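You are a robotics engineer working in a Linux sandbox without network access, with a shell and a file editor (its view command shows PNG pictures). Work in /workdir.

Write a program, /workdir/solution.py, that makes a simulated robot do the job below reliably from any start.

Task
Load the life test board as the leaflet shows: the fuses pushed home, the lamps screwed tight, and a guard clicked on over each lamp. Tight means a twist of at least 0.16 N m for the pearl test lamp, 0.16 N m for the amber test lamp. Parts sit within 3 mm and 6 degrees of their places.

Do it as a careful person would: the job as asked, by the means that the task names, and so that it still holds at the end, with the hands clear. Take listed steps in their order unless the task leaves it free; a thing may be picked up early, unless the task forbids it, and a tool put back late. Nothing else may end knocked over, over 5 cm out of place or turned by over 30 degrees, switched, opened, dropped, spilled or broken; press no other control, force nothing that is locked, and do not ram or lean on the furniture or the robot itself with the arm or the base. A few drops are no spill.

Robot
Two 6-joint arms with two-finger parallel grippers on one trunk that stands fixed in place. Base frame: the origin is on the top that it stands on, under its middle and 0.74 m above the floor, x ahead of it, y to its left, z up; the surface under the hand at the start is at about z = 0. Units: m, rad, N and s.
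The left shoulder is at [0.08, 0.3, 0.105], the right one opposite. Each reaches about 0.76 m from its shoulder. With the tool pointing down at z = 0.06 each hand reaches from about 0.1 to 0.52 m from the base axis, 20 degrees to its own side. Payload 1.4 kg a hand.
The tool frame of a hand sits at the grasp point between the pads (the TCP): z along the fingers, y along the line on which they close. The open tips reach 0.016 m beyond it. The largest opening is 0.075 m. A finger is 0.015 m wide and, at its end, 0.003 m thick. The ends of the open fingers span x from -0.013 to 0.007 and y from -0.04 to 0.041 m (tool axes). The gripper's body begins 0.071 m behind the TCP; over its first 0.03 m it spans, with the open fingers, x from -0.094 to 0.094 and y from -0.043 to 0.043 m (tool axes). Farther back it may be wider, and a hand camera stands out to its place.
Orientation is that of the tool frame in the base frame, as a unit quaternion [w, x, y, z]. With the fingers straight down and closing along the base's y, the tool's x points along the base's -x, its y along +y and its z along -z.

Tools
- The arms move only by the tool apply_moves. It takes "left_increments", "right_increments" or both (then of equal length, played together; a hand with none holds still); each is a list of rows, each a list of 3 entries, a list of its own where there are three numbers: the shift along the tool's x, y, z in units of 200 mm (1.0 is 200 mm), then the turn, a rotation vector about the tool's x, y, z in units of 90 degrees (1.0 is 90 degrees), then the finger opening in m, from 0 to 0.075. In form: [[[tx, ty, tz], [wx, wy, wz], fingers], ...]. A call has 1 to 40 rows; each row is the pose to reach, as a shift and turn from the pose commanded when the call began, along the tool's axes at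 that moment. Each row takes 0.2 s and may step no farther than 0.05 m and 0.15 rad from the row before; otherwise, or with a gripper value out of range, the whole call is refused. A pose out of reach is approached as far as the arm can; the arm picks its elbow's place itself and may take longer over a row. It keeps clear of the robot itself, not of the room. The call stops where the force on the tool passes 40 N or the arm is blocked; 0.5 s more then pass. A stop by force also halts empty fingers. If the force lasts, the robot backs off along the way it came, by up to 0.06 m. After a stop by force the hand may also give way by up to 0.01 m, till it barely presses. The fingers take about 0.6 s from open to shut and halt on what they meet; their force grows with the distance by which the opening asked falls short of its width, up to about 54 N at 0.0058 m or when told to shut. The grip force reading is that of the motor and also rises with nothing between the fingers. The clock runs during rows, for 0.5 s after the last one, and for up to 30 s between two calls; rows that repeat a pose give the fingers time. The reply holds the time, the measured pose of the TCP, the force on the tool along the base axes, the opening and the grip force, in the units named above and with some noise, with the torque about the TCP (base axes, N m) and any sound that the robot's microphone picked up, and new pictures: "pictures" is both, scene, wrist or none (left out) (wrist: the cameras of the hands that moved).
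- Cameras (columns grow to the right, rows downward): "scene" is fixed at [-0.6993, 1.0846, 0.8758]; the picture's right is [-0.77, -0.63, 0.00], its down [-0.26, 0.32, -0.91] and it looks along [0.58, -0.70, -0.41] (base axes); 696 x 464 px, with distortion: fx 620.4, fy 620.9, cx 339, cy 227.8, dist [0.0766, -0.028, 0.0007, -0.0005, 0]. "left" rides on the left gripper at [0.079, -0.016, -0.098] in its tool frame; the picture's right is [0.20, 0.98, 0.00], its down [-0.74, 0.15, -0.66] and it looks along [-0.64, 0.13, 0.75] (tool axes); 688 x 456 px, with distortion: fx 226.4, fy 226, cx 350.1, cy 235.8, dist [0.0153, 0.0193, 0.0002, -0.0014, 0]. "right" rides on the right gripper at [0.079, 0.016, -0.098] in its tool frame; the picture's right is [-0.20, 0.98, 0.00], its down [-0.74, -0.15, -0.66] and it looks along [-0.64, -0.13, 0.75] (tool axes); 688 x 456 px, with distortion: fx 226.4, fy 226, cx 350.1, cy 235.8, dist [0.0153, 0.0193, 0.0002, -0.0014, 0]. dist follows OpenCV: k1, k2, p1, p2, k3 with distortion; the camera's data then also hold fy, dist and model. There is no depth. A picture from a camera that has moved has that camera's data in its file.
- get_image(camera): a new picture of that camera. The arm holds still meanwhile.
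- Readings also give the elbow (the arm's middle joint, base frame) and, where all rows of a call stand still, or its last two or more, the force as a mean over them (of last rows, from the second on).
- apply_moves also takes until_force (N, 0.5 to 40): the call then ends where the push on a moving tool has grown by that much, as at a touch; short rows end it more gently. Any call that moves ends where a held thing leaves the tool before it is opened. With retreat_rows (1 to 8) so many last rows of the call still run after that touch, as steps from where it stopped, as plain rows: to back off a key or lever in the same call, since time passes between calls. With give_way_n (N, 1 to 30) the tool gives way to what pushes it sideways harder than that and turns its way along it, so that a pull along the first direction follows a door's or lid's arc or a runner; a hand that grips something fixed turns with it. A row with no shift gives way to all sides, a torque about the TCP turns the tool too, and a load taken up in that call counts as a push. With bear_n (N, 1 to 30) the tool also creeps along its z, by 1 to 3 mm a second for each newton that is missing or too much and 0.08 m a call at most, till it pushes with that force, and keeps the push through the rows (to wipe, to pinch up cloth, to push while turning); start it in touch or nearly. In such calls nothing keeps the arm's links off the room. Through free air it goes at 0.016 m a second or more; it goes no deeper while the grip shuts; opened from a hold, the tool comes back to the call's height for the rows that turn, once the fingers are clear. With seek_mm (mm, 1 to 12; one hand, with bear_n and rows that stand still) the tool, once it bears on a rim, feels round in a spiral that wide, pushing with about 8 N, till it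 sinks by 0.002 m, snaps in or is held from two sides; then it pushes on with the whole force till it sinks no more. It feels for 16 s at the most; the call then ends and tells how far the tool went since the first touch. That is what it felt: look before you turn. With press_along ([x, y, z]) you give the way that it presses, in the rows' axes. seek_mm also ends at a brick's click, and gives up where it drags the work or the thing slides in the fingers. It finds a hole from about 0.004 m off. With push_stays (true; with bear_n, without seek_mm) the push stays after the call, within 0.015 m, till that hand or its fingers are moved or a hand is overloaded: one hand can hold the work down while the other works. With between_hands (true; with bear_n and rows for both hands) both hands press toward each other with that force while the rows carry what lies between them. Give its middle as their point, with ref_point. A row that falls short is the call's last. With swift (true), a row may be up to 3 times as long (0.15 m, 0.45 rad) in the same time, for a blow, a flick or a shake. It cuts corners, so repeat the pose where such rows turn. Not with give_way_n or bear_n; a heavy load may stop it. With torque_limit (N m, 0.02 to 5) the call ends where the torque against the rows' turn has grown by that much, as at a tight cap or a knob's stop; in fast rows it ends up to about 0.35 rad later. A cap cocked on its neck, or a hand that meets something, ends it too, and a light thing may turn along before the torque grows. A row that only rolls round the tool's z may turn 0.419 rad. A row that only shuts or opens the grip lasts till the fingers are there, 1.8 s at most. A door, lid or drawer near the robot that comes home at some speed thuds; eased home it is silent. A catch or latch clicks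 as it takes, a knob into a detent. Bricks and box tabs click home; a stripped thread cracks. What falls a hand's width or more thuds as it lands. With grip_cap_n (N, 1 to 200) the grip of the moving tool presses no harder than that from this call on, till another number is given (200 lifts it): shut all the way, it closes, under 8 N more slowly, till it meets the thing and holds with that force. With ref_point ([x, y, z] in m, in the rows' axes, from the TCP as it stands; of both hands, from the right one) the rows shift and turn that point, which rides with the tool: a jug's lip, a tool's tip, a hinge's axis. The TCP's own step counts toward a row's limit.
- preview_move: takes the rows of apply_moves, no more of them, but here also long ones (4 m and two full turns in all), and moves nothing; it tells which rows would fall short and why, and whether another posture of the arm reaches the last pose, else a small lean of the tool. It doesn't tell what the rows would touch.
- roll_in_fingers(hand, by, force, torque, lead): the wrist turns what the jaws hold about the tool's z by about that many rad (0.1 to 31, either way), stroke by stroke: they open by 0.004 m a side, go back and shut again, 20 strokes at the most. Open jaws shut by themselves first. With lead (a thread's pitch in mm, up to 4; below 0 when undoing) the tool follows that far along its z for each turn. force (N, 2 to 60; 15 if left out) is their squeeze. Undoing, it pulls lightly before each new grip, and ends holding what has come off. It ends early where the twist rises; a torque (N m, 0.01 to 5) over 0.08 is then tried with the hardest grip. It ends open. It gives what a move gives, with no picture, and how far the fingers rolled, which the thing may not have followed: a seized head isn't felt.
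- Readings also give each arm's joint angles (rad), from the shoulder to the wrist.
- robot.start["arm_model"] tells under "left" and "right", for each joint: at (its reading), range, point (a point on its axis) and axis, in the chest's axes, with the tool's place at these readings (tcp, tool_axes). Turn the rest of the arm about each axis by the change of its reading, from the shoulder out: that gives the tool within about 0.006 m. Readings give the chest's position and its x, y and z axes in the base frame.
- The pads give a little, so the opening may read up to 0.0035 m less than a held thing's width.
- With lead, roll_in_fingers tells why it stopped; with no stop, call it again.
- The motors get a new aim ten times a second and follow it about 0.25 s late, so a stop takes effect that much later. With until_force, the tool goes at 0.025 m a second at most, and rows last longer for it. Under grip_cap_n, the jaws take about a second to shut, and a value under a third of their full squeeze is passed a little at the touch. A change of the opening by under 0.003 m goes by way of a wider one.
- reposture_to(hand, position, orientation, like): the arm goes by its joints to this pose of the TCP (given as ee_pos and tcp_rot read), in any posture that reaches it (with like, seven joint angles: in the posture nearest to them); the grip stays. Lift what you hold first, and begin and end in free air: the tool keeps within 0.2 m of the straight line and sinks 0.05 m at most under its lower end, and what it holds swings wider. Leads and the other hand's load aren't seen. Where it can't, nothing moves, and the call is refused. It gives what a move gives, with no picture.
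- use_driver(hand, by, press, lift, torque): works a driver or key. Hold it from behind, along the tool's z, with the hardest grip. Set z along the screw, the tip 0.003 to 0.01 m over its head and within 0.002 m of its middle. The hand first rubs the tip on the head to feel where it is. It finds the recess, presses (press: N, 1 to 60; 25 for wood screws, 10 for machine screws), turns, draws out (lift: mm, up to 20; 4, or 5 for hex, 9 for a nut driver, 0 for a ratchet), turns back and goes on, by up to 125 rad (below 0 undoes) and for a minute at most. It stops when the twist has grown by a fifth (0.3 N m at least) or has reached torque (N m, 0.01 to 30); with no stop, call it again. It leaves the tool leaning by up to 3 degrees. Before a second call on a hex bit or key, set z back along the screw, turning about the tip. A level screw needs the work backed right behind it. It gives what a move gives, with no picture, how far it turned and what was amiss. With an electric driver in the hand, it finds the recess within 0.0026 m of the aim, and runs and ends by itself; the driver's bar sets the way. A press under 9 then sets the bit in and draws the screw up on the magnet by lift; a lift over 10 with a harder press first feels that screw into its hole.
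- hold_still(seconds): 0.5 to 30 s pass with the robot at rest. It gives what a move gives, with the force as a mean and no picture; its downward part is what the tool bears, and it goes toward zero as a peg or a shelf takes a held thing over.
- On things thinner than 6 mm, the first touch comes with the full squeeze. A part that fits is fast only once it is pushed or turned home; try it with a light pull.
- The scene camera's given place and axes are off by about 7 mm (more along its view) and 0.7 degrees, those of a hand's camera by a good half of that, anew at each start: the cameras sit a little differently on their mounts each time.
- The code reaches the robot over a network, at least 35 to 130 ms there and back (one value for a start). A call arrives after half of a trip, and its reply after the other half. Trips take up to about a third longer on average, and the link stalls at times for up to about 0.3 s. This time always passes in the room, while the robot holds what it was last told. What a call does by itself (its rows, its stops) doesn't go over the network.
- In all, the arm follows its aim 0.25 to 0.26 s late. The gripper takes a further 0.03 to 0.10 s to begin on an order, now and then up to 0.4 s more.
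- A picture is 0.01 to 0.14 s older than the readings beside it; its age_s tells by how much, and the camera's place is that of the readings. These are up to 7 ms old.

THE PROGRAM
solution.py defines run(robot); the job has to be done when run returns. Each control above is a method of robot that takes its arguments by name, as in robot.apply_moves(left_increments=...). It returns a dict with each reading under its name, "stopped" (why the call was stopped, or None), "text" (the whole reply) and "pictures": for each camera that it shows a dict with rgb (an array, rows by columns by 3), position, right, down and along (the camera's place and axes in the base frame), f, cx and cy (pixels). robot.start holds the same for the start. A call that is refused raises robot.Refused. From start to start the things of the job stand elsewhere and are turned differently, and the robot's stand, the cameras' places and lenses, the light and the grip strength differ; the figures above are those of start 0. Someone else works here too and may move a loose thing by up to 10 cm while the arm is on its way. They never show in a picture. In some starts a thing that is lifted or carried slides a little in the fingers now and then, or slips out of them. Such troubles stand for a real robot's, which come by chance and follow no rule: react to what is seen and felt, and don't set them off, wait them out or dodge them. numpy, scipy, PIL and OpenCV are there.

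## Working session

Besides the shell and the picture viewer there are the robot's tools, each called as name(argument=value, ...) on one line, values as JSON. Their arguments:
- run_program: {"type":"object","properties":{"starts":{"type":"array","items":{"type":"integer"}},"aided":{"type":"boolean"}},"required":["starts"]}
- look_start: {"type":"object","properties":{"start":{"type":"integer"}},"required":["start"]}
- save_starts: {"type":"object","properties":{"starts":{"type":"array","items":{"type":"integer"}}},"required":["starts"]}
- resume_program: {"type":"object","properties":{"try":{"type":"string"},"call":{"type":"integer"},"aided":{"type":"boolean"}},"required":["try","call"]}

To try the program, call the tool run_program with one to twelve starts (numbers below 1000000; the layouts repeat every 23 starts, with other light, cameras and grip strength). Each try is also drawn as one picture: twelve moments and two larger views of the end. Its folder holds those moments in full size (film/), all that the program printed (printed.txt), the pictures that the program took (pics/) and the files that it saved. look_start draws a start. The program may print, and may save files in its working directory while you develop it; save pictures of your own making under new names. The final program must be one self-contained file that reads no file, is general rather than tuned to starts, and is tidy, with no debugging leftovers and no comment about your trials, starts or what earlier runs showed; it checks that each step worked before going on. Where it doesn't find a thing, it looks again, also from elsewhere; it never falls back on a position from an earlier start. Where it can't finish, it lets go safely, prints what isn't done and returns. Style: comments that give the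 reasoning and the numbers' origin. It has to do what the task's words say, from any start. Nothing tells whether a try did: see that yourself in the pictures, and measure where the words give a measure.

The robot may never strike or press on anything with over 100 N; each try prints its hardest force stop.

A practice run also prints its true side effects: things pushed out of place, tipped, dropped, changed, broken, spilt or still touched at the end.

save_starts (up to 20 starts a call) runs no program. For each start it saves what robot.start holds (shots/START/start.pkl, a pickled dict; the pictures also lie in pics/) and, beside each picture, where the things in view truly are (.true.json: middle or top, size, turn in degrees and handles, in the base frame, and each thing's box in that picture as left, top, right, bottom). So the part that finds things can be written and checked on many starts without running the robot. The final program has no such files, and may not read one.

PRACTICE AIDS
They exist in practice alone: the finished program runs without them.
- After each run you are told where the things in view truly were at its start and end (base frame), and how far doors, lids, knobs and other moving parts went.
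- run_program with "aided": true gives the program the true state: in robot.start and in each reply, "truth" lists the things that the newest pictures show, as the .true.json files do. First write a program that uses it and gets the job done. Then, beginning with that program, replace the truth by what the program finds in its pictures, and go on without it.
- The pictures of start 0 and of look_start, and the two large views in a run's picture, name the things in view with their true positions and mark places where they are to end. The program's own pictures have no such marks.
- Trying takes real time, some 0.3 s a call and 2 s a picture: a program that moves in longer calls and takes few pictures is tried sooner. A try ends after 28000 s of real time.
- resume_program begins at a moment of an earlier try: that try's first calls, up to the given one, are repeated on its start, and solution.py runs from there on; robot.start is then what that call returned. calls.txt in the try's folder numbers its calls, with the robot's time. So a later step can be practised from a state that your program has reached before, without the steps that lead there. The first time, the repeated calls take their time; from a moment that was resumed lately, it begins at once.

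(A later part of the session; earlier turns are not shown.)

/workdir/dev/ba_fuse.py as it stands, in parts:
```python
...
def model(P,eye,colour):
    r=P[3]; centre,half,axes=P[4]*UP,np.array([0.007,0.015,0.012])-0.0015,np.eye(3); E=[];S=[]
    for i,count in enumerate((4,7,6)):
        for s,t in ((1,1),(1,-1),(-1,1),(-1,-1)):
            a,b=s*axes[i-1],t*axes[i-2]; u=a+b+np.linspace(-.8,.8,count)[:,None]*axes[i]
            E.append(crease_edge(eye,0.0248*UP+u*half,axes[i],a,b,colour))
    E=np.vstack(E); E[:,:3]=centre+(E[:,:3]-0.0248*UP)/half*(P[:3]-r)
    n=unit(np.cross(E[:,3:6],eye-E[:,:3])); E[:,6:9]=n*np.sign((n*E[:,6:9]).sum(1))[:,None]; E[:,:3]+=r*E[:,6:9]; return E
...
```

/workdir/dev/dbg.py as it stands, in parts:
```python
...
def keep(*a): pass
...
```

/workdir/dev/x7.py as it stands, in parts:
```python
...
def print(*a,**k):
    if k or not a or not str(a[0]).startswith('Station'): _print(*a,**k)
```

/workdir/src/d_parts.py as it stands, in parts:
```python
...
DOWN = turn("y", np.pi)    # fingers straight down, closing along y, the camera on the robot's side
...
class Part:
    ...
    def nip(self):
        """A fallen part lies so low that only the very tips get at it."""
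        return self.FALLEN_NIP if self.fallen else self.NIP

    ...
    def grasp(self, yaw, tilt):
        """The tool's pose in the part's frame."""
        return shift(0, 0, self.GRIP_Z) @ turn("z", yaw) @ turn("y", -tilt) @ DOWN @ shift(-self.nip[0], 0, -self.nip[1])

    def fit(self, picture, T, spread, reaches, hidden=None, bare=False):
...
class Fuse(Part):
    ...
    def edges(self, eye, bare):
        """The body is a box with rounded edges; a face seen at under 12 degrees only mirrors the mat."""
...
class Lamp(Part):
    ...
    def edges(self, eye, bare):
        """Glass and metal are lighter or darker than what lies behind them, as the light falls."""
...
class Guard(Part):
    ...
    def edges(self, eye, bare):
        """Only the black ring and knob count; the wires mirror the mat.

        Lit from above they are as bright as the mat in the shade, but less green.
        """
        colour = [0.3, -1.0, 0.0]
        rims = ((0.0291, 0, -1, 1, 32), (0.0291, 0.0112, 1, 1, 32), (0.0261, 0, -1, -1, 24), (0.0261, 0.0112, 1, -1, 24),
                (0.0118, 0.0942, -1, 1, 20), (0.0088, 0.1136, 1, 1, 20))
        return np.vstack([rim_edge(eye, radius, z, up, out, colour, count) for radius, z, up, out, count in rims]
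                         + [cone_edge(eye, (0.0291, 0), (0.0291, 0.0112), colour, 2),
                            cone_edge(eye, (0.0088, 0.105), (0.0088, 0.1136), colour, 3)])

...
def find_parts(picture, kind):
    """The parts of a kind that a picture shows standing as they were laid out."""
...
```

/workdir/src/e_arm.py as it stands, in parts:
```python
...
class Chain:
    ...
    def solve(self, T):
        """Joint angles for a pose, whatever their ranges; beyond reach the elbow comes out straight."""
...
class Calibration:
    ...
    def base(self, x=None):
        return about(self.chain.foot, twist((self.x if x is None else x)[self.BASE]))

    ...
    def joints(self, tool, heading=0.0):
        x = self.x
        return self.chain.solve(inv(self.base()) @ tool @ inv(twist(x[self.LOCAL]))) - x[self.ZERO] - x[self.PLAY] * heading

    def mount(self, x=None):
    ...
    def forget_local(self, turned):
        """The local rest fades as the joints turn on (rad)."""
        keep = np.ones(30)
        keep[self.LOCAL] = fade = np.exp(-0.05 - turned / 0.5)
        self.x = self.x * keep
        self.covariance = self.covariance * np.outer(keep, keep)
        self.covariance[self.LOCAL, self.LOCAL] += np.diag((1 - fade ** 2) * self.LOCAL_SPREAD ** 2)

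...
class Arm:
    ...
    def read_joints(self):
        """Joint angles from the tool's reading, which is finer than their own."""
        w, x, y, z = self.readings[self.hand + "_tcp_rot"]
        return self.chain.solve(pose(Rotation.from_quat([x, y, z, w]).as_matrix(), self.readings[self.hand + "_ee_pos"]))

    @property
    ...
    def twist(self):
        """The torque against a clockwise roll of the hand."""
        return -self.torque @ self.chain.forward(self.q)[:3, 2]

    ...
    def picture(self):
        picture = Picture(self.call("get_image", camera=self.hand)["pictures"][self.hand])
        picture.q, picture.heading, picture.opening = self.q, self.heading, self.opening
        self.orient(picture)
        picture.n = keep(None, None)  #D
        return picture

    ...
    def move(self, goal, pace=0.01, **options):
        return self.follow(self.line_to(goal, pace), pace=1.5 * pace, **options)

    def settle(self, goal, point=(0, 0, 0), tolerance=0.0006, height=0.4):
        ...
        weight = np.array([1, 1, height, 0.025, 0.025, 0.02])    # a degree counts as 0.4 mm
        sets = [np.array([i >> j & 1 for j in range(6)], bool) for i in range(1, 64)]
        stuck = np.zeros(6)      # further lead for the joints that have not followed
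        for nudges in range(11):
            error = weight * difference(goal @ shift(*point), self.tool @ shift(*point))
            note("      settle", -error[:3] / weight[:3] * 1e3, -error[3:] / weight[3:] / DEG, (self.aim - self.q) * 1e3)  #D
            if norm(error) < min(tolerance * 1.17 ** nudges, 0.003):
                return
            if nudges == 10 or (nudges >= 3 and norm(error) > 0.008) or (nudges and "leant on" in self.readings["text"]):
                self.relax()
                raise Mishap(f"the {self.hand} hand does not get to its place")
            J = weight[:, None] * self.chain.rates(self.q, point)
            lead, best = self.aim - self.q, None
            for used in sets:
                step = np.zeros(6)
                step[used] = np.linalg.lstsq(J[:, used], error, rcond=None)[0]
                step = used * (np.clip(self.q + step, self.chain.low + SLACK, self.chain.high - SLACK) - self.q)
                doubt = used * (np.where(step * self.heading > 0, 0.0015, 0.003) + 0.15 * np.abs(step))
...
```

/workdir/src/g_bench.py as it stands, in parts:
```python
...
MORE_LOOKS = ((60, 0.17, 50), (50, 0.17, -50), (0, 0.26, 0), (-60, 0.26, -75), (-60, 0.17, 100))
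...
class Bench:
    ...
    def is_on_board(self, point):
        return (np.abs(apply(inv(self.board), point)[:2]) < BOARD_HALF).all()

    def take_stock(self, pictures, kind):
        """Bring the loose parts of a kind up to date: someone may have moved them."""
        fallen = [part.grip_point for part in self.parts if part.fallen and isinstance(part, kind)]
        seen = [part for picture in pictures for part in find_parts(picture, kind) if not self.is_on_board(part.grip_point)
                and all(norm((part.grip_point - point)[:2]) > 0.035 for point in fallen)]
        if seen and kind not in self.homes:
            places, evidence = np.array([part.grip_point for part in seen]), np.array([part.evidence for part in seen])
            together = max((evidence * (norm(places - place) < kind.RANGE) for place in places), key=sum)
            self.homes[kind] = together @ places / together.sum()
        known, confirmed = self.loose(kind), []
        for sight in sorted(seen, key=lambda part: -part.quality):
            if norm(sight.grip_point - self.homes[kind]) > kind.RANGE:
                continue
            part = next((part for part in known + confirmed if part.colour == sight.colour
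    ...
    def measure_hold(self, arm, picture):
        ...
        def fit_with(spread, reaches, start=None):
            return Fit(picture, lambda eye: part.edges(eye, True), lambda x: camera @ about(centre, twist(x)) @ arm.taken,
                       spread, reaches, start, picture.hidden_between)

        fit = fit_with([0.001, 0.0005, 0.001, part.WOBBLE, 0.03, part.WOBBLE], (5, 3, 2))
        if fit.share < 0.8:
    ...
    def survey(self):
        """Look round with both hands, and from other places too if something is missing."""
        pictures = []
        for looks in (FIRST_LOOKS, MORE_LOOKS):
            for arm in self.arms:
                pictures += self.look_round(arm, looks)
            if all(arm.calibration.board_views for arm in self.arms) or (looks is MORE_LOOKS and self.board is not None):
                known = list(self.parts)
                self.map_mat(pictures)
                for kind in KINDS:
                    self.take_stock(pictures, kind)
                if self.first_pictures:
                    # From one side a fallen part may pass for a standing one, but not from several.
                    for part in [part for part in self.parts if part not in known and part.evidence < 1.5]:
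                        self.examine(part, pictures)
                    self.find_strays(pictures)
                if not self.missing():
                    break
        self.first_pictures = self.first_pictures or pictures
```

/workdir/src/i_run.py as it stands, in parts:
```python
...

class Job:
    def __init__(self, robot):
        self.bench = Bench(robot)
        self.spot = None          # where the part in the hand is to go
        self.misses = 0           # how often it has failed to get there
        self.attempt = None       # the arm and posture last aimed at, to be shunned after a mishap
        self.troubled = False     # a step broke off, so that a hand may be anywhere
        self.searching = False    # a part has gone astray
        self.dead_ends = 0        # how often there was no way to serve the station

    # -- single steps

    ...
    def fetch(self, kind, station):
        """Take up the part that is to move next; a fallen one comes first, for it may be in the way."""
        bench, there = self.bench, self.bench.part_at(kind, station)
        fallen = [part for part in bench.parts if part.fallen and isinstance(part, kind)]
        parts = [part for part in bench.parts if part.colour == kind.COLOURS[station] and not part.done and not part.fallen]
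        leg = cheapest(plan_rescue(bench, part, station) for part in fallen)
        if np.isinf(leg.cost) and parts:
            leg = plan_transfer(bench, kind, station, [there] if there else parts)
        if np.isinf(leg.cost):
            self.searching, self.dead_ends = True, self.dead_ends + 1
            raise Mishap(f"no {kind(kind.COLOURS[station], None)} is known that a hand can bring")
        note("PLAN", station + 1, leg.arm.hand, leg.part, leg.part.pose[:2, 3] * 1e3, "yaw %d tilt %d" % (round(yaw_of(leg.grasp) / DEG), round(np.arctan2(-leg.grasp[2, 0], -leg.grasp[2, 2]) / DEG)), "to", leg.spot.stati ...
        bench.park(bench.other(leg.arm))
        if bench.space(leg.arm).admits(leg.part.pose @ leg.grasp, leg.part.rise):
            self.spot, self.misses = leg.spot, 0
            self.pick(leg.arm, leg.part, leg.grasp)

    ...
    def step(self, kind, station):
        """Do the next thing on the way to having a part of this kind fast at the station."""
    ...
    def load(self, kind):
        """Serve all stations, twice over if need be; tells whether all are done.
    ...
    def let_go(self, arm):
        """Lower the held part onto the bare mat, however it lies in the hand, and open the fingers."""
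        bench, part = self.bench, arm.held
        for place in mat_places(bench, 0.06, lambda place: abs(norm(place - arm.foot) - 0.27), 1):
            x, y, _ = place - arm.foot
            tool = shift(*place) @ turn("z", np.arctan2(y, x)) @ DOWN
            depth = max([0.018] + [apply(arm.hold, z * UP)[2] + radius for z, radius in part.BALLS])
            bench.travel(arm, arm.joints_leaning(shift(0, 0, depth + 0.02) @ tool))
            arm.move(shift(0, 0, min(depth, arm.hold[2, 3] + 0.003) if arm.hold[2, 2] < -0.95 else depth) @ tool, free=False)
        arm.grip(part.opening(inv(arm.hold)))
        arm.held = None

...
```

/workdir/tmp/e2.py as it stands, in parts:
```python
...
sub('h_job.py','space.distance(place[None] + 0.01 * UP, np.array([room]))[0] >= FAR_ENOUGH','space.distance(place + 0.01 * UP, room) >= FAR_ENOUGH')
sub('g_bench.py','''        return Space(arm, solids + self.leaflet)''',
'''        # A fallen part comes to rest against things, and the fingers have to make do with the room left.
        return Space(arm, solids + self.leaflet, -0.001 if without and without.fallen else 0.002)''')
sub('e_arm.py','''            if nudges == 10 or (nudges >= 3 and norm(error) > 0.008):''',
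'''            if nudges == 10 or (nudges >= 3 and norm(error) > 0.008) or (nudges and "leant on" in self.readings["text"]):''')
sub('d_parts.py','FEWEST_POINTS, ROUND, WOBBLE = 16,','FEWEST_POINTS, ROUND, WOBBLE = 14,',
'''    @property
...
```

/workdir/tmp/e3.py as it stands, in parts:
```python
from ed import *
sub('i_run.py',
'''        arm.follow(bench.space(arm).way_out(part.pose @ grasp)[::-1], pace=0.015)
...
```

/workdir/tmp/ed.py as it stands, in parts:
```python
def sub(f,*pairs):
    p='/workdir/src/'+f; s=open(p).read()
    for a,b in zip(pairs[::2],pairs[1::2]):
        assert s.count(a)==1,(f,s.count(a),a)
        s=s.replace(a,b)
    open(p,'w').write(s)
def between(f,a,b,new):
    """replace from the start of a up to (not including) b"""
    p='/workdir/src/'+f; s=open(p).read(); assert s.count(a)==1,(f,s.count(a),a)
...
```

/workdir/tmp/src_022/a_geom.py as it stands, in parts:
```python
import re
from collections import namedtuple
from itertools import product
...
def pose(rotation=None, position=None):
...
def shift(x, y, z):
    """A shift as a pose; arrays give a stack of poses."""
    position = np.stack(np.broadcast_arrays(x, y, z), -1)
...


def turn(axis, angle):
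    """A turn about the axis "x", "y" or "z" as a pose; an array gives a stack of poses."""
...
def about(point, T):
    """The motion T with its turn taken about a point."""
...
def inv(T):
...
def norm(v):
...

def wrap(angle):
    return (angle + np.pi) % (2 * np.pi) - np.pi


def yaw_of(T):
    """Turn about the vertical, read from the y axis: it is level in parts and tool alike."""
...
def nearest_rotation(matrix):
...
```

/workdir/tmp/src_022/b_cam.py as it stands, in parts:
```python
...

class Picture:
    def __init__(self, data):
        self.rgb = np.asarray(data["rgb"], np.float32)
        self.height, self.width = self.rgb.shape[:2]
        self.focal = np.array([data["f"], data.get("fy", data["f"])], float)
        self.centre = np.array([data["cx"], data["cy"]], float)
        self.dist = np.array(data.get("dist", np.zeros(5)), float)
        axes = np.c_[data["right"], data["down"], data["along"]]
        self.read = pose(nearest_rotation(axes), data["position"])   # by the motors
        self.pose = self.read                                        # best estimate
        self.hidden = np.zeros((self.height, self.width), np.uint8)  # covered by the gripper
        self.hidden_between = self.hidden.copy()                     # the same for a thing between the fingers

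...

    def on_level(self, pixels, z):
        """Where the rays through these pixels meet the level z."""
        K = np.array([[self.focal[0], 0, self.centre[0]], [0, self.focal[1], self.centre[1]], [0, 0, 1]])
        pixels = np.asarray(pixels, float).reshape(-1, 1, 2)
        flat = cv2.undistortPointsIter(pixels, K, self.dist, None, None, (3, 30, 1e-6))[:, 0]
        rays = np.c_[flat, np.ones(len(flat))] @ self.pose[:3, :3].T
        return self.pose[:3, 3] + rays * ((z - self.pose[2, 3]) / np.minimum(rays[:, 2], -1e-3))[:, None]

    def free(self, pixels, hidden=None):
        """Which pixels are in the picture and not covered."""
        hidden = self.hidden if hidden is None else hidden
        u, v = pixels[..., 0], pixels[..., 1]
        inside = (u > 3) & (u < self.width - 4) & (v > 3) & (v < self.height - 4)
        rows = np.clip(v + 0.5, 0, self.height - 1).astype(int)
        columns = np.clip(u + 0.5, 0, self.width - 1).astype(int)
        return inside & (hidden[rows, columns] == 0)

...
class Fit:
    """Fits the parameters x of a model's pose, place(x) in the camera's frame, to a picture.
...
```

```bash
cd /workdir/tmp && python3 - <<'E'
from ed import *
sub('a_geom.py','import re\n','''"""Loads the life test board as its leaflet shows: first the fuses, then the lamps, then the guards.

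The fingers lie millimetres and degrees from where the motors read them, which is more than a fuse's
pins allow. So the board serves as a calibration target: each picture of a hand's camera that shows
it corrects that arm's model. A part is found from afar, measured from close by, and measured again
in the fingers before it goes in. A fuse or guard counts as home when it clicks or withstands a
light pull, and a lamp as tight when the wrist feels the twist. A step that fails is tried again in
another way, and a part that has been moved or dropped is searched for.

The sections build on each other: geometry, pictures, the board, the parts, the arms, keeping clear,
what is known of the bench, who takes what, and the job.
"""

import re
''','''def wrap(angle):
    return (angle + np.pi) % (2 * np.pi) - np.pi


''','')
between('b_cam.py','    def on_level(self','    def free(self','')
sub('b_cam.py','''        self.read = pose(nearest_rotation(axes), data["position"])   # by the motors
        self.pose = self.read                                        # best estimate
''','''        self.pose = pose(nearest_rotation(axes), data["position"])   # by the motors, till the arm corrects it
''','''class Picture:
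''','''class Picture:
    """A picture of a hand's camera, with its lens and pose."""

''')
sub('d_parts.py','''        return shift(0, 0, self.GRIP_Z) @ turn("z", yaw) @ turn("y", -tilt) @ DOWN @ shift(-self.nip[0], 0, -self.nip[1])
''','''        x, z = self.nip
        return shift(0, 0, self.GRIP_Z) @ turn("z", yaw) @ turn("y", -tilt) @ DOWN @ shift(-x, 0, -z)
''','''        rims = ((0.0291, 0, -1, 1, 32), (0.0291, 0.0112, 1, 1, 32), (0.0261, 0, -1, -1, 24), (0.0261, 0.0112, 1, -1, 24),
                (0.0118, 0.0942, -1, 1, 20), (0.0088, 0.1136, 1, 1, 20))
''','''        rims = ((0.0291, 0, -1, 1, 32), (0.0291, 0.0112, 1, 1, 32),          # the ring's outside
                (0.0261, 0, -1, -1, 24), (0.0261, 0.0112, 1, -1, 24),        # its inside
                (0.0118, 0.0942, -1, 1, 20), (0.0088, 0.1136, 1, 1, 20))     # the knob's flange and top
''')
sub('e_arm.py','''        return self.chain.solve(inv(self.base()) @ tool @ inv(twist(x[self.LOCAL]))) - x[self.ZERO] - x[self.PLAY] * heading
''','''        true = self.chain.solve(inv(self.base()) @ tool @ inv(twist(x[self.LOCAL])))
        return true - x[self.ZERO] - x[self.PLAY] * heading
''','''        return self.chain.solve(pose(Rotation.from_quat([x, y, z, w]).as_matrix(), self.readings[self.hand + "_ee_pos"]))
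''','''        rotation = Rotation.from_quat([x, y, z, w]).as_matrix()
        return self.chain.solve(pose(rotation, self.readings[self.hand + "_ee_pos"]))
''','''            if nudges == 10 or (nudges >= 3 and norm(error) > 0.008) or (nudges and "leant on" in self.readings["text"]):
''','''            blocked = (nudges >= 3 and norm(error) > 0.008) or (nudges and "leant on" in self.readings["text"])
            if blocked or nudges == 10:
''','''        keep = np.ones(30)
        keep[self.LOCAL] = fade = np.exp(-0.05 - turned / 0.5)
        self.x = self.x * keep
        self.covariance = self.covariance * np.outer(keep, keep)
''','''        kept = np.ones(30)
        kept[self.LOCAL] = fade = np.exp(-0.05 - turned / 0.5)
        self.x = self.x * kept
        self.covariance = self.covariance * np.outer(kept, kept)
''')
sub('g_bench.py','''        seen = [part for picture in pictures for part in find_parts(picture, kind) if not self.is_on_board(part.grip_point)
''','''        seen = [part for picture in pictures for part in find_parts(picture, kind)
                if not self.is_on_board(part.grip_point)
''','''            return Fit(picture, lambda eye: part.edges(eye, True), lambda x: camera @ about(centre, twist(x)) @ arm.taken,
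                       spread, reaches, start, picture.hidden_between)
''','''            return Fit(picture, lambda eye: part.edges(eye, True),
                       lambda x: camera @ about(centre, twist(x)) @ arm.taken,
                       spread, reaches, start, picture.hidden_between)
''','''            if all(arm.calibration.board_views for arm in self.arms) or (looks is MORE_LOOKS and self.board is not None):
''','''            calibrated = all(arm.calibration.board_views for arm in self.arms)
            if calibrated or (looks is MORE_LOOKS and self.board is not None):
''')
sub('i_run.py','''        parts = [part for part in bench.parts if part.colour == kind.COLOURS[station] and not part.done and not part.fallen]
''','''        parts = [part for part in bench.parts
                 if part.colour == kind.COLOURS[station] and not part.done and not part.fallen]
''','''            arm.move(shift(0, 0, min(depth, arm.hold[2, 3] + 0.003) if arm.hold[2, 2] < -0.95 else depth) @ tool, free=False)
''','''            if arm.hold[2, 2] < -0.95:     # it hangs straight, so that it can stand on its foot
                depth = min(depth, arm.hold[2, 3] + 0.003)
            arm.move(shift(0, 0, depth) @ tool, free=False)
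''','''class Job:
''','''class Job:
    """Brings the parts to their stations step by step, and checks each step."""

''')
E
cd /workdir; python3 dev/final.py; cp -r src tmp/src_026; dev/mk.sh
python3 - <<'E'
import pickle,cv2,numpy as np,json,glob
ims=[]
for s in range(23):
    f=glob.glob(f'/workdir/shots/{s}/pics/*scene.png')[0]; im=cv2.imread(f)
    t=json.load(open(f.replace('.png','.true.json')))
    t=t if isinstance(t,list) else t.get('things',t)
    b=[x for x in t if 'leaflet' in x['name']]
    if not b: print(s,'none'); continue
    l,tp,r,bt=map(int,b[0]['box']); ims.append(cv2.resize(im[max(tp,0):bt,max(l,0):r],(220,220),interpolation=cv2.INTER_CUBIC))
print(len(ims))
E
```

```text
unused: []
undefined: []
  local unused in width {'grasp'}
  local unused in opening {'grasp'}
  local unused in width {'grasp'}
  local unused in opening {'grasp'}
  local unused in edges {'bare'}
  local unused in cover {'mask', 'T', 'picture'}
2191 lines; over 120: []
blank runs: 0 leftovers: []
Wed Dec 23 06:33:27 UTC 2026
0 none
1 none
3 none
4 none
8 none
10 none
13 none
16 none
17 none
18 none
19 none
12
```

run_program(starts=[92,93,94,95,96,97,98,99,100,101,102,103], aided=false)

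```text
start 92: the program ran to its end; ended at 1469 s after 849 calls; force stops 0; side effects: none; picture: runs/026_start92/film.png
truly, at the start (base frame, m): red fuse middle [0.187, -0.103, 0.023], turned -86.0 degrees; blue fuse middle [0.193, -0.199, 0.023], turned -86.0 degrees; red fuse middle [0.19, -0.151, 0.023], turned -86.0 degrees; red fuse middle [0.197, -0.247, 0.023], turned -86.0 degrees; blue fuse middle [0.184, -0.056, 0.023], turned -86.0 degrees; pearl test lamp middle [0.395, -0.558, 0.049], turned -78.0 degrees; amber test lamp middle [0.306, -0.499, 0.049], turned -78.0 degrees; pearl test lamp middle [0.461, -0.505, 0.049], turned -78.0 degrees; pearl test lamp middle [0.322, -0.573, 0.049], turned -78.0 degrees; amber test lamp middle [0.379, -0.483, 0.049], turned -78.0 degrees; wire guard middle [0.113, 0.084, 0.057], turned -99.0 degrees; wire guard middle [0.208, 0.101, 0.057], turned -67.0 degrees; wire guard middle [0.21, 0.205, 0.057], turned -88.0 degrees; wire guard middle [0.414, 0.091, 0.057], turned -108.0 degrees; small parts crate middle [0.62, 0.28, 0.045], turned -91.0 degrees; lamp holding block middle [0.387, -0.521, 0.012], turned -78.0 degrees
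truly, at the end (base frame, m): red fuse middle [0.264, -0.2, 0.042], turned -90.0 degrees; blue fuse middle [0.264, -0.12, 0.042], turned -90.0 degrees; red fuse middle [0.264, -0.28, 0.042], turned -90.0 degrees; red fuse middle [0.264, -0.04, 0.042], turned -90.0 degrees; blue fuse middle [0.264, -0.36, 0.042], turned -90.0 degrees; pearl test lamp middle [0.324, -0.2, 0.067], turned 161.0 degrees; amber test lamp middle [0.324, -0.36, 0.067], turned 131.0 degrees; pearl test lamp middle [0.324, -0.28, 0.067], turned 132.0 degrees; pearl test lamp middle [0.324, -0.04, 0.067], turned 177.0 degrees; amber test lamp middle [0.324, -0.12, 0.067], turned 163.0 degrees; wire guard middle [0.324, -0.36, 0.079], turned -180.0 degrees; wire guard middle [0.324, -0.28, 0.079], turned -142.0 degrees; wire guard middle [0.324, -0.04, 0.079], turned -59.0 degrees; wire guard middle [0.324, -0.2, 0.079], turned -153.0 degrees; wire guard middle [0.324, -0.12, 0.079], turned -125.0 degrees; lamp holding block middle [0.387, -0.521, 0.012], turned -78.0 degrees
Station 3: the right arm was stopped in row 8 (right hand): the held thing left the tool; the commanded pose is now the measured one.
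Station 3: the red fuse slipped out of the fingers.
Station 3: the red fuse does not show between the fingers.
Station 3: the red fuse does not show between the fingers.
The board is loaded.

start 93: the program ran to its end; ended at 1524 s after 828 calls; force stops 0; side effects: none; picture: runs/026_start93/film.png
truly, at the start (base frame, m): red fuse middle [0.139, -0.059, 0.023], turned -82.0 degrees; blue fuse middle [0.153, -0.154, 0.023], turned -82.0 degrees; red fuse middle [0.146, -0.106, 0.023], turned -82.0 degrees; red fuse middle [0.159, -0.201, 0.023], turned -82.0 degrees; blue fuse middle [0.132, -0.011, 0.023], turned -82.0 degrees; pearl test lamp middle [0.345, -0.453, 0.049], turned -72.0 degrees; amber test lamp middle [0.251, -0.403, 0.049], turned -72.0 degrees; pearl test lamp middle [0.405, -0.394, 0.049], turned -72.0 degrees; pearl test lamp middle [0.273, -0.476, 0.049], turned -72.0 degrees; amber test lamp middle [0.322, -0.381, 0.049], turned -72.0 degrees; wire guard middle [0.106, 0.109, 0.057], turned -64.0 degrees; wire guard middle [0.369, 0.305, 0.057], turned -70.0 degrees; wire guard middle [0.216, 0.161, 0.057], turned -123.0 degrees; wire guard middle [0.26, 0.269, 0.057], turned -97.0 degrees; lamp holding block middle [0.333, -0.417, 0.012], turned -72.0 degrees; small parts crate middle [0.62, 0.38, 0.045], turned -91.0 degrees
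truly, at the end (base frame, m): red fuse middle [0.264, 0.06, 0.042], turned -90.0 degrees; blue fuse middle [0.264, -0.26, 0.042], turned -90.0 degrees; red fuse middle [0.264, -0.18, 0.042], turned -90.0 degrees; red fuse middle [0.264, -0.1, 0.042], turned -90.0 degrees; blue fuse middle [0.264, -0.02, 0.042], turned -90.0 degrees; pearl test lamp middle [0.324, -0.1, 0.067], turned 168.0 degrees; amber test lamp middle [0.324, -0.02, 0.067], turned -177.0 degrees; pearl test lamp middle [0.324, -0.18, 0.067], turned 152.0 degrees; pearl test lamp middle [0.324, 0.06, 0.067], turned -146.0 degrees; amber test lamp middle [0.324, -0.26, 0.067], turned 139.0 degrees; wire guard middle [0.324, -0.18, 0.079], turned 176.0 degrees; wire guard middle [0.324, -0.26, 0.079], turned -139.0 degrees; wire guard middle [0.324, 0.06, 0.079], turned -116.0 degrees; wire guard middle [0.324, -0.1, 0.079], turned -101.0 degrees; wire guard middle [0.324, -0.02, 0.079], turned -126.0 degrees; lamp holding block middle [0.333, -0.417, 0.012], turned -72.0 degrees
Station 4: the right arm was stopped in row 11 (right hand): the held thing left the tool; the commanded pose is now the measured one.
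Station 4: the guard slipped out of the fingers.
Station 4: the guard is not where it was.
Station 4: the guard does not show between the fingers.
The board is loaded.

start 94: the program ran to its end; ended at 1158 s after 685 calls; force stops 0; side effects: none; picture: runs/026_start94/film.png
truly, at the start (base frame, m): red fuse middle [0.189, 0.377, 0.023], turned -89.0 degrees; red fuse middle [0.191, 0.233, 0.023], turned -89.0 degrees; pearl test lamp middle [0.351, -0.083, 0.049], turned -84.0 degrees; amber test lamp middle [0.269, -0.016, 0.049], turned -84.0 degrees; pearl test lamp middle [0.422, -0.037, 0.049], turned -84.0 degrees; pearl test lamp middle [0.277, -0.091, 0.049], turned -84.0 degrees; amber test lamp middle [0.343, -0.007, 0.049], turned -84.0 degrees; wire guard middle [0.098, 0.671, 0.057], turned -78.0 degrees; wire guard middle [0.144, 0.557, 0.057], turned -73.0 degrees; wire guard middle [0.252, 0.687, 0.057], turned -125.0 degrees; wire guard middle [0.227, 0.582, 0.057], turned -89.0 degrees; wire guard middle [0.421, 0.56, 0.057], turned -128.0 degrees; leaflet middle [0.582, 0.377, 0.133], turned -92.0 degrees; fuse holding strip middle [0.19, 0.329, 0.009], turned -89.0 degrees; lamp holding block middle [0.347, -0.045, 0.012], turned -84.0 degrees
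truly, at the end (base frame, m): red fuse middle [0.264, 0.22, 0.042], turned -90.0 degrees; blue fuse middle [0.264, 0.38, 0.042], turned -90.0 degrees; red fuse middle [0.264, 0.3, 0.042], turned -90.0 degrees; red fuse middle [0.264, 0.46, 0.042], turned -90.0 degrees; blue fuse middle [0.264, 0.14, 0.042], turned -90.0 degrees; pearl test lamp middle [0.324, 0.3, 0.067], turned 144.0 degrees; amber test lamp middle [0.324, 0.38, 0.067], turned 144.0 degrees; pearl test lamp middle [0.324, 0.22, 0.067], turned 129.0 degrees; pearl test lamp middle [0.324, 0.46, 0.067], turned 174.0 degrees; amber test lamp middle [0.324, 0.14, 0.067], turned 114.0 degrees; wire guard middle [0.324, 0.3, 0.079], turned -165.0 degrees; wire guard middle [0.324, 0.14, 0.079], turned -176.0 degrees; wire guard middle [0.324, 0.38, 0.079], turned -168.0 degrees; wire guard middle [0.324, 0.22, 0.079], turned -162.0 degrees; wire guard middle [0.324, 0.46, 0.079], turned -126.0 degrees; fuse holding strip middle [0.191, 0.329, 0.009], turned -89.0 degrees
The board is loaded.

start 95: the program ran to its end; ended at 1205 s after 698 calls; force stops 0; side effects: none; picture: runs/026_start95/film.png
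truly, at the start (base frame, m): red fuse middle [0.15, -0.074, 0.023], turned -74.0 degrees; blue fuse middle [0.176, -0.166, 0.023], turned -74.0 degrees; red fuse middle [0.163, -0.12, 0.023], turned -74.0 degrees; red fuse middle [0.189, -0.213, 0.023], turned -74.0 degrees; blue fuse middle [0.137, -0.028, 0.023], turned -74.0 degrees; pearl test lamp middle [0.395, -0.582, 0.049], turned -56.0 degrees; amber test lamp middle [0.29, -0.562, 0.049], turned -56.0 degrees; pearl test lamp middle [0.435, -0.508, 0.049], turned -56.0 degrees; pearl test lamp middle [0.333, -0.624, 0.049], turned -56.0 degrees; amber test lamp middle [0.352, -0.519, 0.049], turned -56.0 degrees; wire guard middle [0.115, 0.094, 0.057], turned -82.0 degrees; wire guard middle [0.225, 0.055, 0.057], turned -89.0 degrees; wire guard middle [0.227, 0.202, 0.057], turned -65.0 degrees; wire guard middle [0.428, 0.018, 0.057], turned -94.0 degrees; wire guard middle [0.417, 0.108, 0.057], turned -81.0 degrees; small parts crate middle [0.62, 0.28, 0.045], turned -91.0 degrees
truly, at the end (base frame, m): red fuse middle [0.264, -0.04, 0.042], turned -90.0 degrees; blue fuse middle [0.264, -0.36, 0.042], turned -90.0 degrees; red fuse middle [0.264, -0.2, 0.042], turned -90.0 degrees; red fuse middle [0.264, -0.28, 0.042], turned -90.0 degrees; blue fuse middle [0.264, -0.12, 0.042], turned -90.0 degrees; pearl test lamp middle [0.324, -0.28, 0.067], turned 159.0 degrees; amber test lamp middle [0.324, -0.12, 0.067], turned -126.0 degrees; pearl test lamp middle [0.324, -0.04, 0.067], turned -156.0 degrees; pearl test lamp middle [0.324, -0.2, 0.067], turned -171.0 degrees; amber test lamp middle [0.324, -0.36, 0.067], turned 144.0 degrees; wire guard middle [0.324, -0.28, 0.079], turned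 -168.0 degrees; wire guard middle [0.324, -0.36, 0.079], turned -160.0 degrees; wire guard middle [0.324, -0.04, 0.079], turned -61.0 degrees; wire guard middle [0.324, -0.2, 0.079], turned -119.0 degrees; wire guard middle [0.324, -0.12, 0.079], turned -92.0 degrees; lamp holding block middle [0.373, -0.551, 0.012], turned -56.0 degrees
The board is loaded.

start 96: the program ran to its end; ended at 1362 s after 768 calls; force stops 0; side effects: none; picture: runs/026_start96/film.png
truly, at the start (base frame, m): red fuse middle [0.157, 0.078, 0.023], turned -87.0 degrees; blue fuse middle [0.162, -0.018, 0.023], turned -87.0 degrees; red fuse middle [0.159, 0.03, 0.023], turned -87.0 degrees; red fuse middle [0.165, -0.066, 0.023], turned -87.0 degrees; blue fuse middle [0.154, 0.126, 0.023], turned -87.0 degrees; pearl test lamp middle [0.434, -0.256, 0.049], turned -70.0 degrees; amber test lamp middle [0.338, -0.21, 0.049], turned -70.0 degrees; pearl test lamp middle [0.492, -0.195, 0.049], turned -70.0 degrees; pearl test lamp middle [0.363, -0.281, 0.049], turned -70.0 degrees; amber test lamp middle [0.408, -0.184, 0.049], turned -70.0 degrees; wire guard middle [0.108, 0.461, 0.057], turned -110.0 degrees; wire guard middle [0.171, 0.277, 0.057], turned -63.0 degrees; wire guard middle [0.234, 0.461, 0.057], turned -102.0 degrees; wire guard middle [0.293, 0.372, 0.057], turned -68.0 degrees; wire guard middle [0.386, 0.412, 0.057], turned -111.0 degrees; lamp holding block middle [0.421, -0.22, 0.012], turned -70.0 degrees
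truly, at the end (base frame, m): red fuse middle [0.264, 0.26, 0.042], turned -90.0 degrees; blue fuse middle [0.264, -0.06, 0.042], turned -90.0 degrees; red fuse middle [0.264, 0.1, 0.042], turned -90.0 degrees; red fuse middle [0.264, 0.02, 0.042], turned -90.0 degrees; blue fuse middle [0.264, 0.18, 0.042], turned -90.0 degrees; pearl test lamp middle [0.324, 0.02, 0.067], turned 150.0 degrees; amber test lamp middle [0.324, 0.18, 0.067], turned 150.0 degrees; pearl test lamp middle [0.324, 0.1, 0.067], turned 150.0 degrees; pearl test lamp middle [0.324, 0.26, 0.067], turned 176.0 degrees; amber test lamp middle [0.324, -0.06, 0.067], turned 136.0 degrees; wire guard middle [0.324, 0.1, 0.079], turned 111.0 degrees; wire guard middle [0.324, 0.26, 0.079], turned -113.0 degrees; wire guard middle [0.324, 0.02, 0.079], turned 165.0 degrees; wire guard middle [0.324, -0.06, 0.079], turned -147.0 degrees; wire guard middle [0.324, 0.18, 0.079], turned -161.0 degrees
The board is loaded.

start 97: the program ran to its end; ended at 1340 s after 793 calls; force stops 0; side effects: none; picture: runs/026_start97/film.png
truly, at the start (base frame, m): red fuse middle [0.193, 0.015, 0.023], turned -89.0 degrees; blue fuse middle [0.195, -0.081, 0.023], turned -89.0 degrees; red fuse middle [0.194, -0.033, 0.023], turned -89.0 degrees; red fuse middle [0.196, -0.129, 0.023], turned -89.0 degrees; blue fuse middle [0.192, 0.063, 0.023], turned -89.0 degrees; pearl test lamp middle [0.356, -0.386, 0.049], turned -96.0 degrees; amber test lamp middle [0.289, -0.303, 0.049], turned -96.0 degrees; pearl test lamp middle [0.435, -0.355, 0.049], turned -96.0 degrees; pearl test lamp middle [0.282, -0.378, 0.049], turned -96.0 degrees; amber test lamp middle [0.364,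 -0.31, 0.049], turned -96.0 degrees; wire guard middle [0.148, 0.389, 0.057], turned -110.0 degrees; wire guard middle [0.135, 0.14, 0.057], turned -109.0 degrees; wire guard middle [0.39, 0.405, 0.057], turned -91.0 degrees; wire guard middle [0.202, 0.241, 0.057], turned -66.0 degrees; wire guard middle [0.372, 0.295, 0.057], turned -83.0 degrees; lamp holding block middle [0.36, -0.348, 0.012], turned -96.0 degrees
truly, at the end (base frame, m): red fuse middle [0.264, 0.16, 0.042], turned -90.0 degrees; blue fuse middle [0.264, -0.16, 0.042], turned -90.0 degrees; red fuse middle [0.264, 0.0, 0.042], turned -90.0 degrees; red fuse middle [0.264, -0.08, 0.042], turned -90.0 degrees; blue fuse middle [0.264, 0.08, 0.042], turned -90.0 degrees; pearl test lamp middle [0.324, 0.0, 0.067], turned 173.0 degrees; amber test lamp middle [0.324, 0.08, 0.067], turned 143.0 degrees; pearl test lamp middle [0.324, -0.08, 0.067], turned 127.0 degrees; pearl test lamp middle [0.324, 0.16, 0.067], turned 158.0 degrees; amber test lamp middle [0.324, -0.16, 0.067], turned 113.0 degrees; wire guard middle [0.324, 0.16, 0.079], turned -127.0 degrees; wire guard middle [0.324, -0.16, 0.079], turned -156.0 degrees; wire guard middle [0.324, 0.0, 0.079], turned -154.0 degrees; wire guard middle [0.324, 0.08, 0.079], turned -127.0 degrees; wire guard middle [0.324, -0.08, 0.079], turned -144.0 degrees; lamp holding block middle [0.36, -0.348, 0.012], turned -96.0 degrees
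The board is loaded.

start 98: the program ran to its end; ended at 1257 s after 726 calls; force stops 0; side effects: none; picture: runs/026_start98/film.png
truly, at the start (base frame, m): red fuse middle [0.166, 0.115, 0.023], turned -91.0 degrees; blue fuse middle [0.164, 0.019, 0.023], turned -91.0 degrees; red fuse middle [0.165, 0.067, 0.023], turned -91.0 degrees; red fuse middle [0.163, -0.029, 0.023], turned -91.0 degrees; blue fuse middle [0.167, 0.163, 0.023], turned -91.0 degrees; pearl test lamp middle [0.268, -0.243, 0.049], turned -76.0 degrees; amber test lamp middle [0.177, -0.187, 0.049], turned -76.0 degrees; pearl test lamp middle [0.332, -0.188, 0.049], turned -76.0 degrees; pearl test lamp middle [0.195, -0.261, 0.049], turned -76.0 degrees; amber test lamp middle [0.25, -0.169, 0.049], turned -76.0 degrees; wire guard middle [0.111, 0.441, 0.057], turned -65.0 degrees; wire guard middle [0.175, 0.334, 0.057], turned -78.0 degrees; wire guard middle [0.281, 0.532, 0.057], turned -68.0 degrees; wire guard middle [0.295, 0.42, 0.057], turned -111.0 degrees; wire guard middle [0.433, 0.491, 0.057], turned -108.0 degrees; lamp holding block middle [0.259, -0.206, 0.012], turned -76.0 degrees
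truly, at the end (base frame, m): red fuse middle [0.264, 0.31, 0.042], turned -90.0 degrees; blue fuse middle [0.264, -0.01, 0.042], turned -90.0 degrees; blue fuse middle [0.264, 0.23, 0.042], turned -90.0 degrees; pearl test lamp middle [0.324, 0.15, 0.067], turned 120.0 degrees; amber test lamp middle [0.324, 0.23, 0.067], turned 135.0 degrees; pearl test lamp middle [0.324, 0.31, 0.067], turned 179.0 degrees; pearl test lamp middle [0.324, 0.07, 0.067], turned -165.0 degrees; wire guard middle [0.324, 0.15, 0.079], turned -110.0 degrees; wire guard middle [0.324, 0.31, 0.079], turned -32.0 degrees; wire guard middle [0.324, 0.07, 0.079], turned -157.0 degrees; wire guard middle [0.324, -0.01, 0.079], turned 176.0 degrees; wire guard middle [0.324, 0.23, 0.079], turned -153.0 degrees; lamp holding block middle [0.259, -0.206, 0.012], turned -76.0 degrees
Station 1: the pearl lamp does not show between the fingers.
The board is loaded.

start 99: the program ran to its end; ended at 1511 s after 846 calls; force stops 0; side effects: none; picture: runs/026_start99/film.png
truly, at the start (base frame, m): red fuse middle [0.154, 0.121, 0.023], turned -109.0 degrees; blue fuse middle [0.123, 0.03, 0.023], turned -109.0 degrees; red fuse middle [0.138, 0.076, 0.023], turned -109.0 degrees; red fuse middle [0.107, -0.015, 0.023], turned -109.0 degrees; blue fuse middle [0.17, 0.167, 0.023], turned -109.0 degrees; pearl test lamp middle [0.441, -0.265, 0.049], turned -71.0 degrees; amber test lamp middle [0.345, -0.219, 0.049], turned -71.0 degrees; pearl test lamp middle [0.499, -0.205, 0.049], turned -71.0 degrees; pearl test lamp middle [0.371, -0.29, 0.049], turned -71.0 degrees; amber test lamp middle [0.416, -0.194, 0.049], turned -71.0 degrees; wire guard middle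 [0.138, 0.472, 0.057], turned -62.0 degrees; wire guard middle [0.189, 0.305, 0.057], turned -103.0 degrees; wire guard middle [0.244, 0.479, 0.057], turned -84.0 degrees; wire guard middle [0.272, 0.36, 0.057], turned -95.0 degrees; wire guard middle [0.361, 0.438, 0.057], turned -83.0 degrees; lamp holding block middle [0.429, -0.23, 0.012], turned -71.0 degrees
truly, at the end (base frame, m): red fuse middle [0.264, 0.26, 0.042], turned -90.0 degrees; blue fuse middle [0.264, -0.06, 0.042], turned -90.0 degrees; red fuse middle [0.264, 0.1, 0.042], turned -90.0 degrees; red fuse middle [0.264, 0.02, 0.042], turned -90.0 degrees; blue fuse middle [0.264, 0.18, 0.042], turned -90.0 degrees; pearl test lamp middle [0.324, 0.1, 0.067], turned 154.0 degrees; amber test lamp middle [0.324, 0.18, 0.067], turned 153.0 degrees; pearl test lamp middle [0.324, 0.02, 0.067], turned 139.0 degrees; pearl test lamp middle [0.324, 0.26, 0.067], turned -161.0 degrees; amber test lamp middle [0.324, -0.06, 0.067], turned 138.0 degrees; wire guard middle [0.324, 0.02, 0.079], turned 179.0 degrees; wire guard middle [0.324, 0.26, 0.079], turned -121.0 degrees; wire guard middle [0.324, 0.1, 0.079], turned -160.0 degrees; wire guard middle [0.324, -0.06, 0.079], turned -156.0 degrees; wire guard middle [0.324, 0.18, 0.079], turned -143.0 degrees
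Station 1: no guard is known that a hand can bring.
The board is loaded.

start 100: the program ran to its end; ended at 1309 s after 734 calls; force stops 0; side effects: none; picture: runs/026_start100/film.png
truly, at the start (base frame, m): red fuse middle [0.18, -0.064, 0.023], turned -91.0 degrees; blue fuse middle [0.178, -0.16, 0.023], turned -91.0 degrees; red fuse middle [0.179, -0.112, 0.023], turned -91.0 degrees; red fuse middle [0.177, -0.208, 0.023], turned -91.0 degrees; blue fuse middle [0.181, -0.016, 0.023], turned -91.0 degrees; pearl test lamp middle [0.319, -0.555, 0.049], turned -90.0 degrees; amber test lamp middle [0.243, -0.479, 0.049], turned -90.0 degrees; pearl test lamp middle [0.394, -0.516, 0.049], turned -90.0 degrees; pearl test lamp middle [0.244, -0.555, 0.049], turned -90.0 degrees; amber test lamp middle [0.318, -0.479, 0.049], turned -90.0 degrees; wire guard middle [0.106, 0.158, 0.057], turned -74.0 degrees; wire guard middle [0.14, 0.069, 0.057], turned -83.0 degrees; wire guard middle [0.271, 0.161, 0.057], turned -54.0 degrees; wire guard middle [0.309, 0.064, 0.057], turned -92.0 degrees; wire guard middle [0.444, 0.134, 0.057], turned -122.0 degrees; lamp holding block middle [0.319, -0.517, 0.012], turned -90.0 degrees
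truly, at the end (base frame, m): red fuse middle [0.264, -0.04, 0.042], turned -90.0 degrees; blue fuse middle [0.264, -0.12, 0.042], turned -90.0 degrees; red fuse middle [0.264, -0.2, 0.042], turned -90.0 degrees; red fuse middle [0.264, -0.28, 0.042], turned -90.0 degrees; blue fuse middle [0.264, -0.36, 0.042], turned -90.0 degrees; pearl test lamp middle [0.324, -0.2, 0.067], turned 150.0 degrees; amber test lamp middle [0.324, -0.12, 0.067], turned 165.0 degrees; pearl test lamp middle [0.324, -0.28, 0.067], turned 59.0 degrees; pearl test lamp middle [0.324, -0.04, 0.067], turned 178.0 degrees; amber test lamp middle [0.324, -0.36, 0.067], turned 105.0 degrees; wire guard middle [0.324, -0.2, 0.079], turned -150.0 degrees; wire guard middle [0.324, -0.36, 0.079], turned -174.0 degrees; wire guard middle [0.324, -0.12, 0.079], turned -86.0 degrees; wire guard middle [0.324, -0.28, 0.079], turned -138.0 degrees; wire guard middle [0.324, -0.04, 0.079], turned -154.0 degrees; lamp holding block middle [0.319, -0.517, 0.012], turned -90.0 degrees
Station 4: the right hand does not get to its place.
The board is loaded.

start 101: the program ran to its end; ended at 1300 s after 743 calls; force stops 0; side effects: none; picture: runs/026_start101/film.png
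truly, at the start (base frame, m): red fuse middle [0.153, -0.233, 0.023], turned -93.0 degrees; blue fuse middle [0.163, -0.041, 0.023], turned -93.0 degrees; pearl test lamp middle [0.198, -0.559, 0.049], turned -114.0 degrees; amber test lamp middle [0.161, -0.459, 0.049], turned -114.0 degrees; pearl test lamp middle [0.282, -0.555, 0.049], turned -114.0 degrees; pearl test lamp middle [0.13, -0.528, 0.049], turned -114.0 degrees; amber test lamp middle [0.23, -0.489, 0.049], turned -114.0 degrees; wire guard middle [0.117, 0.13, 0.057], turned -55.0 degrees; wire guard middle [0.161, 0.036, 0.057], turned -93.0 degrees; wire guard middle [0.252, 0.208, 0.057], turned -84.0 degrees; wire guard middle [0.245, 0.093, 0.057], turned -78.0 degrees; wire guard middle [0.463, 0.139, 0.057], turned -83.0 degrees; leaflet middle [0.523, -0.15, 0.133], turned -87.0 degrees; small parts crate middle [0.62, 0.28, 0.045], turned -91.0 degrees; fuse holding strip middle [0.158, -0.137, 0.009], turned -93.0 degrees; lamp holding block middle [0.214, -0.524, 0.012], turned -114.0 degrees
truly, at the end (base frame, m): red fuse middle [0.264, -0.2, 0.042], turned -90.0 degrees; blue fuse middle [0.264, -0.12, 0.042], turned -90.0 degrees; red fuse middle [0.264, -0.28, 0.042], turned -90.0 degrees; red fuse middle [0.264, -0.04, 0.042], turned -90.0 degrees; blue fuse middle [0.264, -0.36, 0.042], turned -90.0 degrees; pearl test lamp middle [0.324, -0.2, 0.067], turned 156.0 degrees; amber test lamp middle [0.324, -0.12, 0.067], turned 157.0 degrees; pearl test lamp middle [0.324, -0.28, 0.067], turned 126.0 degrees; pearl test lamp middle [0.324, -0.04, 0.067], turned 172.0 degrees; amber test lamp middle [0.324, -0.36, 0.067], turned 96.0 degrees; wire guard middle [0.324,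 -0.28, 0.079], turned -144.0 degrees; wire guard middle [0.324, -0.36, 0.079], turned 176.0 degrees; wire guard middle [0.324, -0.12, 0.079], turned -128.0 degrees; wire guard middle [0.324, -0.2, 0.079], turned -122.0 degrees; wire guard middle [0.324, -0.04, 0.079], turned -113.0 degrees; lamp holding block middle [0.214, -0.524, 0.012], turned -114.0 degrees
Station 1: the right hand does not get to its place.
The board is loaded.

start 102: the program ran to its end; ended at 1217 s after 723 calls; force stops 0; side effects: none; picture: runs/026_start102/film.png
truly, at the start (base frame, m): red fuse middle [0.175, -0.081, 0.023], turned -104.0 degrees; blue fuse middle [0.152, -0.174, 0.023], turned -104.0 degrees; red fuse middle [0.164, -0.127, 0.023], turned -104.0 degrees; red fuse middle [0.141, -0.221, 0.023], turned -104.0 degrees; blue fuse middle [0.187, -0.034, 0.023], turned -104.0 degrees; pearl test lamp middle [0.392, -0.552, 0.049], turned -91.0 degrees; amber test lamp middle [0.319, -0.475, 0.049], turned -91.0 degrees; pearl test lamp middle [0.468, -0.515, 0.049], turned -91.0 degrees; pearl test lamp middle [0.317, -0.551, 0.049], turned -91.0 degrees; amber test lamp middle [0.394, -0.476, 0.049], turned -91.0 degrees; wire guard middle [0.172, 0.189, 0.057], turned -93.0 degrees; wire guard middle [0.113, 0.057, 0.057], turned -61.0 degrees; wire guard middle [0.208, 0.108, 0.057], turned -88.0 degrees; wire guard middle [0.306, 0.089, 0.057], turned -79.0 degrees; wire guard middle [0.447, 0.119, 0.057], turned -73.0 degrees; small parts crate middle [0.62, 0.28, 0.045], turned -91.0 degrees
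truly, at the end (base frame, m): red fuse middle [0.264, -0.2, 0.042], turned -90.0 degrees; blue fuse middle [0.264, -0.36, 0.042], turned -90.0 degrees; red fuse middle [0.264, -0.28, 0.042], turned -90.0 degrees; red fuse middle [0.264, -0.04, 0.042], turned -90.0 degrees; blue fuse middle [0.264, -0.12, 0.042], turned -90.0 degrees; pearl test lamp middle [0.324, -0.2, 0.067], turned 147.0 degrees; amber test lamp middle [0.324, -0.36, 0.067], turned 102.0 degrees; pearl test lamp middle [0.324, -0.28, 0.067], turned 117.0 degrees; pearl test lamp middle [0.324, -0.04, 0.067], turned 177.0 degrees; amber test lamp middle [0.324, -0.12, 0.067], turned 162.0 degrees; wire guard middle [0.324, -0.12, 0.079], turned -142.0 degrees; wire guard middle [0.324, -0.36, 0.079], turned -154.0 degrees; wire guard middle [0.324, -0.28, 0.079], turned -164.0 degrees; wire guard middle [0.324, -0.2, 0.079], turned -126.0 degrees; wire guard middle [0.324, -0.04, 0.079], turned -120.0 degrees; lamp holding block middle [0.393, -0.514, 0.012], turned -91.0 degrees
Station 1: the guard is not where it was.
The board is loaded.

start 103: the program ran to its end; ended at 1275 s after 743 calls; force stops 0; side effects: none; picture: runs/026_start103/film.png
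truly, at the start (base frame, m): blue fuse middle [0.151, 0.084, 0.023], turned -104.0 degrees; red fuse middle [0.162, 0.131, 0.023], turned -104.0 degrees; red fuse middle [0.139, 0.038, 0.023], turned -104.0 degrees; pearl test lamp middle [0.264, -0.222, 0.049], turned -118.0 degrees; amber test lamp middle [0.234, -0.12, 0.049], turned -118.0 degrees; pearl test lamp middle [0.348, -0.224, 0.049], turned -118.0 degrees; pearl test lamp middle [0.198, -0.187, 0.049], turned -118.0 degrees; amber test lamp middle [0.3, -0.155, 0.049], turned -118.0 degrees; wire guard middle [0.109, 0.444, 0.057], turned -77.0 degrees; wire guard middle [0.183, 0.343, 0.057], turned -99.0 degrees; wire guard middle [0.209, 0.516, 0.057], turned -77.0 degrees; wire guard middle [0.297, 0.466, 0.057], turned -76.0 degrees; wire guard middle [0.381, 0.444, 0.057], turned -84.0 degrees; leaflet middle [0.553, 0.257, 0.133], turned -84.0 degrees; lamp holding block middle [0.282, -0.189, 0.012], turned -118.0 degrees; fuse holding strip middle [0.162, 0.131, 0.009], turned -104.0 degrees
truly, at the end (base frame, m): blue fuse middle [0.264, 0.23, 0.042], turned -90.0 degrees; red fuse middle [0.264, 0.31, 0.042], turned -90.0 degrees; red fuse middle [0.264, 0.07, 0.042], turned -90.0 degrees; blue fuse middle [0.264, -0.01, 0.042], turned -90.0 degrees; pearl test lamp middle [0.324, 0.07, 0.067], turned 107.0 degrees; amber test lamp middle [0.324, 0.23, 0.067], turned 121.0 degrees; pearl test lamp middle [0.324, 0.15, 0.067], turned 106.0 degrees; pearl test lamp middle [0.324, 0.31, 0.067], turned 136.0 degrees; amber test lamp middle [0.324, -0.01, 0.067], turned 76.0 degrees; wire guard middle [0.324, 0.15, 0.079], turned -153.0 degrees; wire guard middle [0.324, 0.31, 0.079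], turned -54.0 degrees; wire guard middle [0.324, -0.01, 0.079], turned 163.0 degrees; wire guard middle [0.324, 0.23, 0.079], turned -136.0 degrees; wire guard middle [0.324, 0.07, 0.079], turned -144.0 degrees; lamp holding block middle [0.282, -0.189, 0.012], turned -118.0 degrees
The board is loaded.
```

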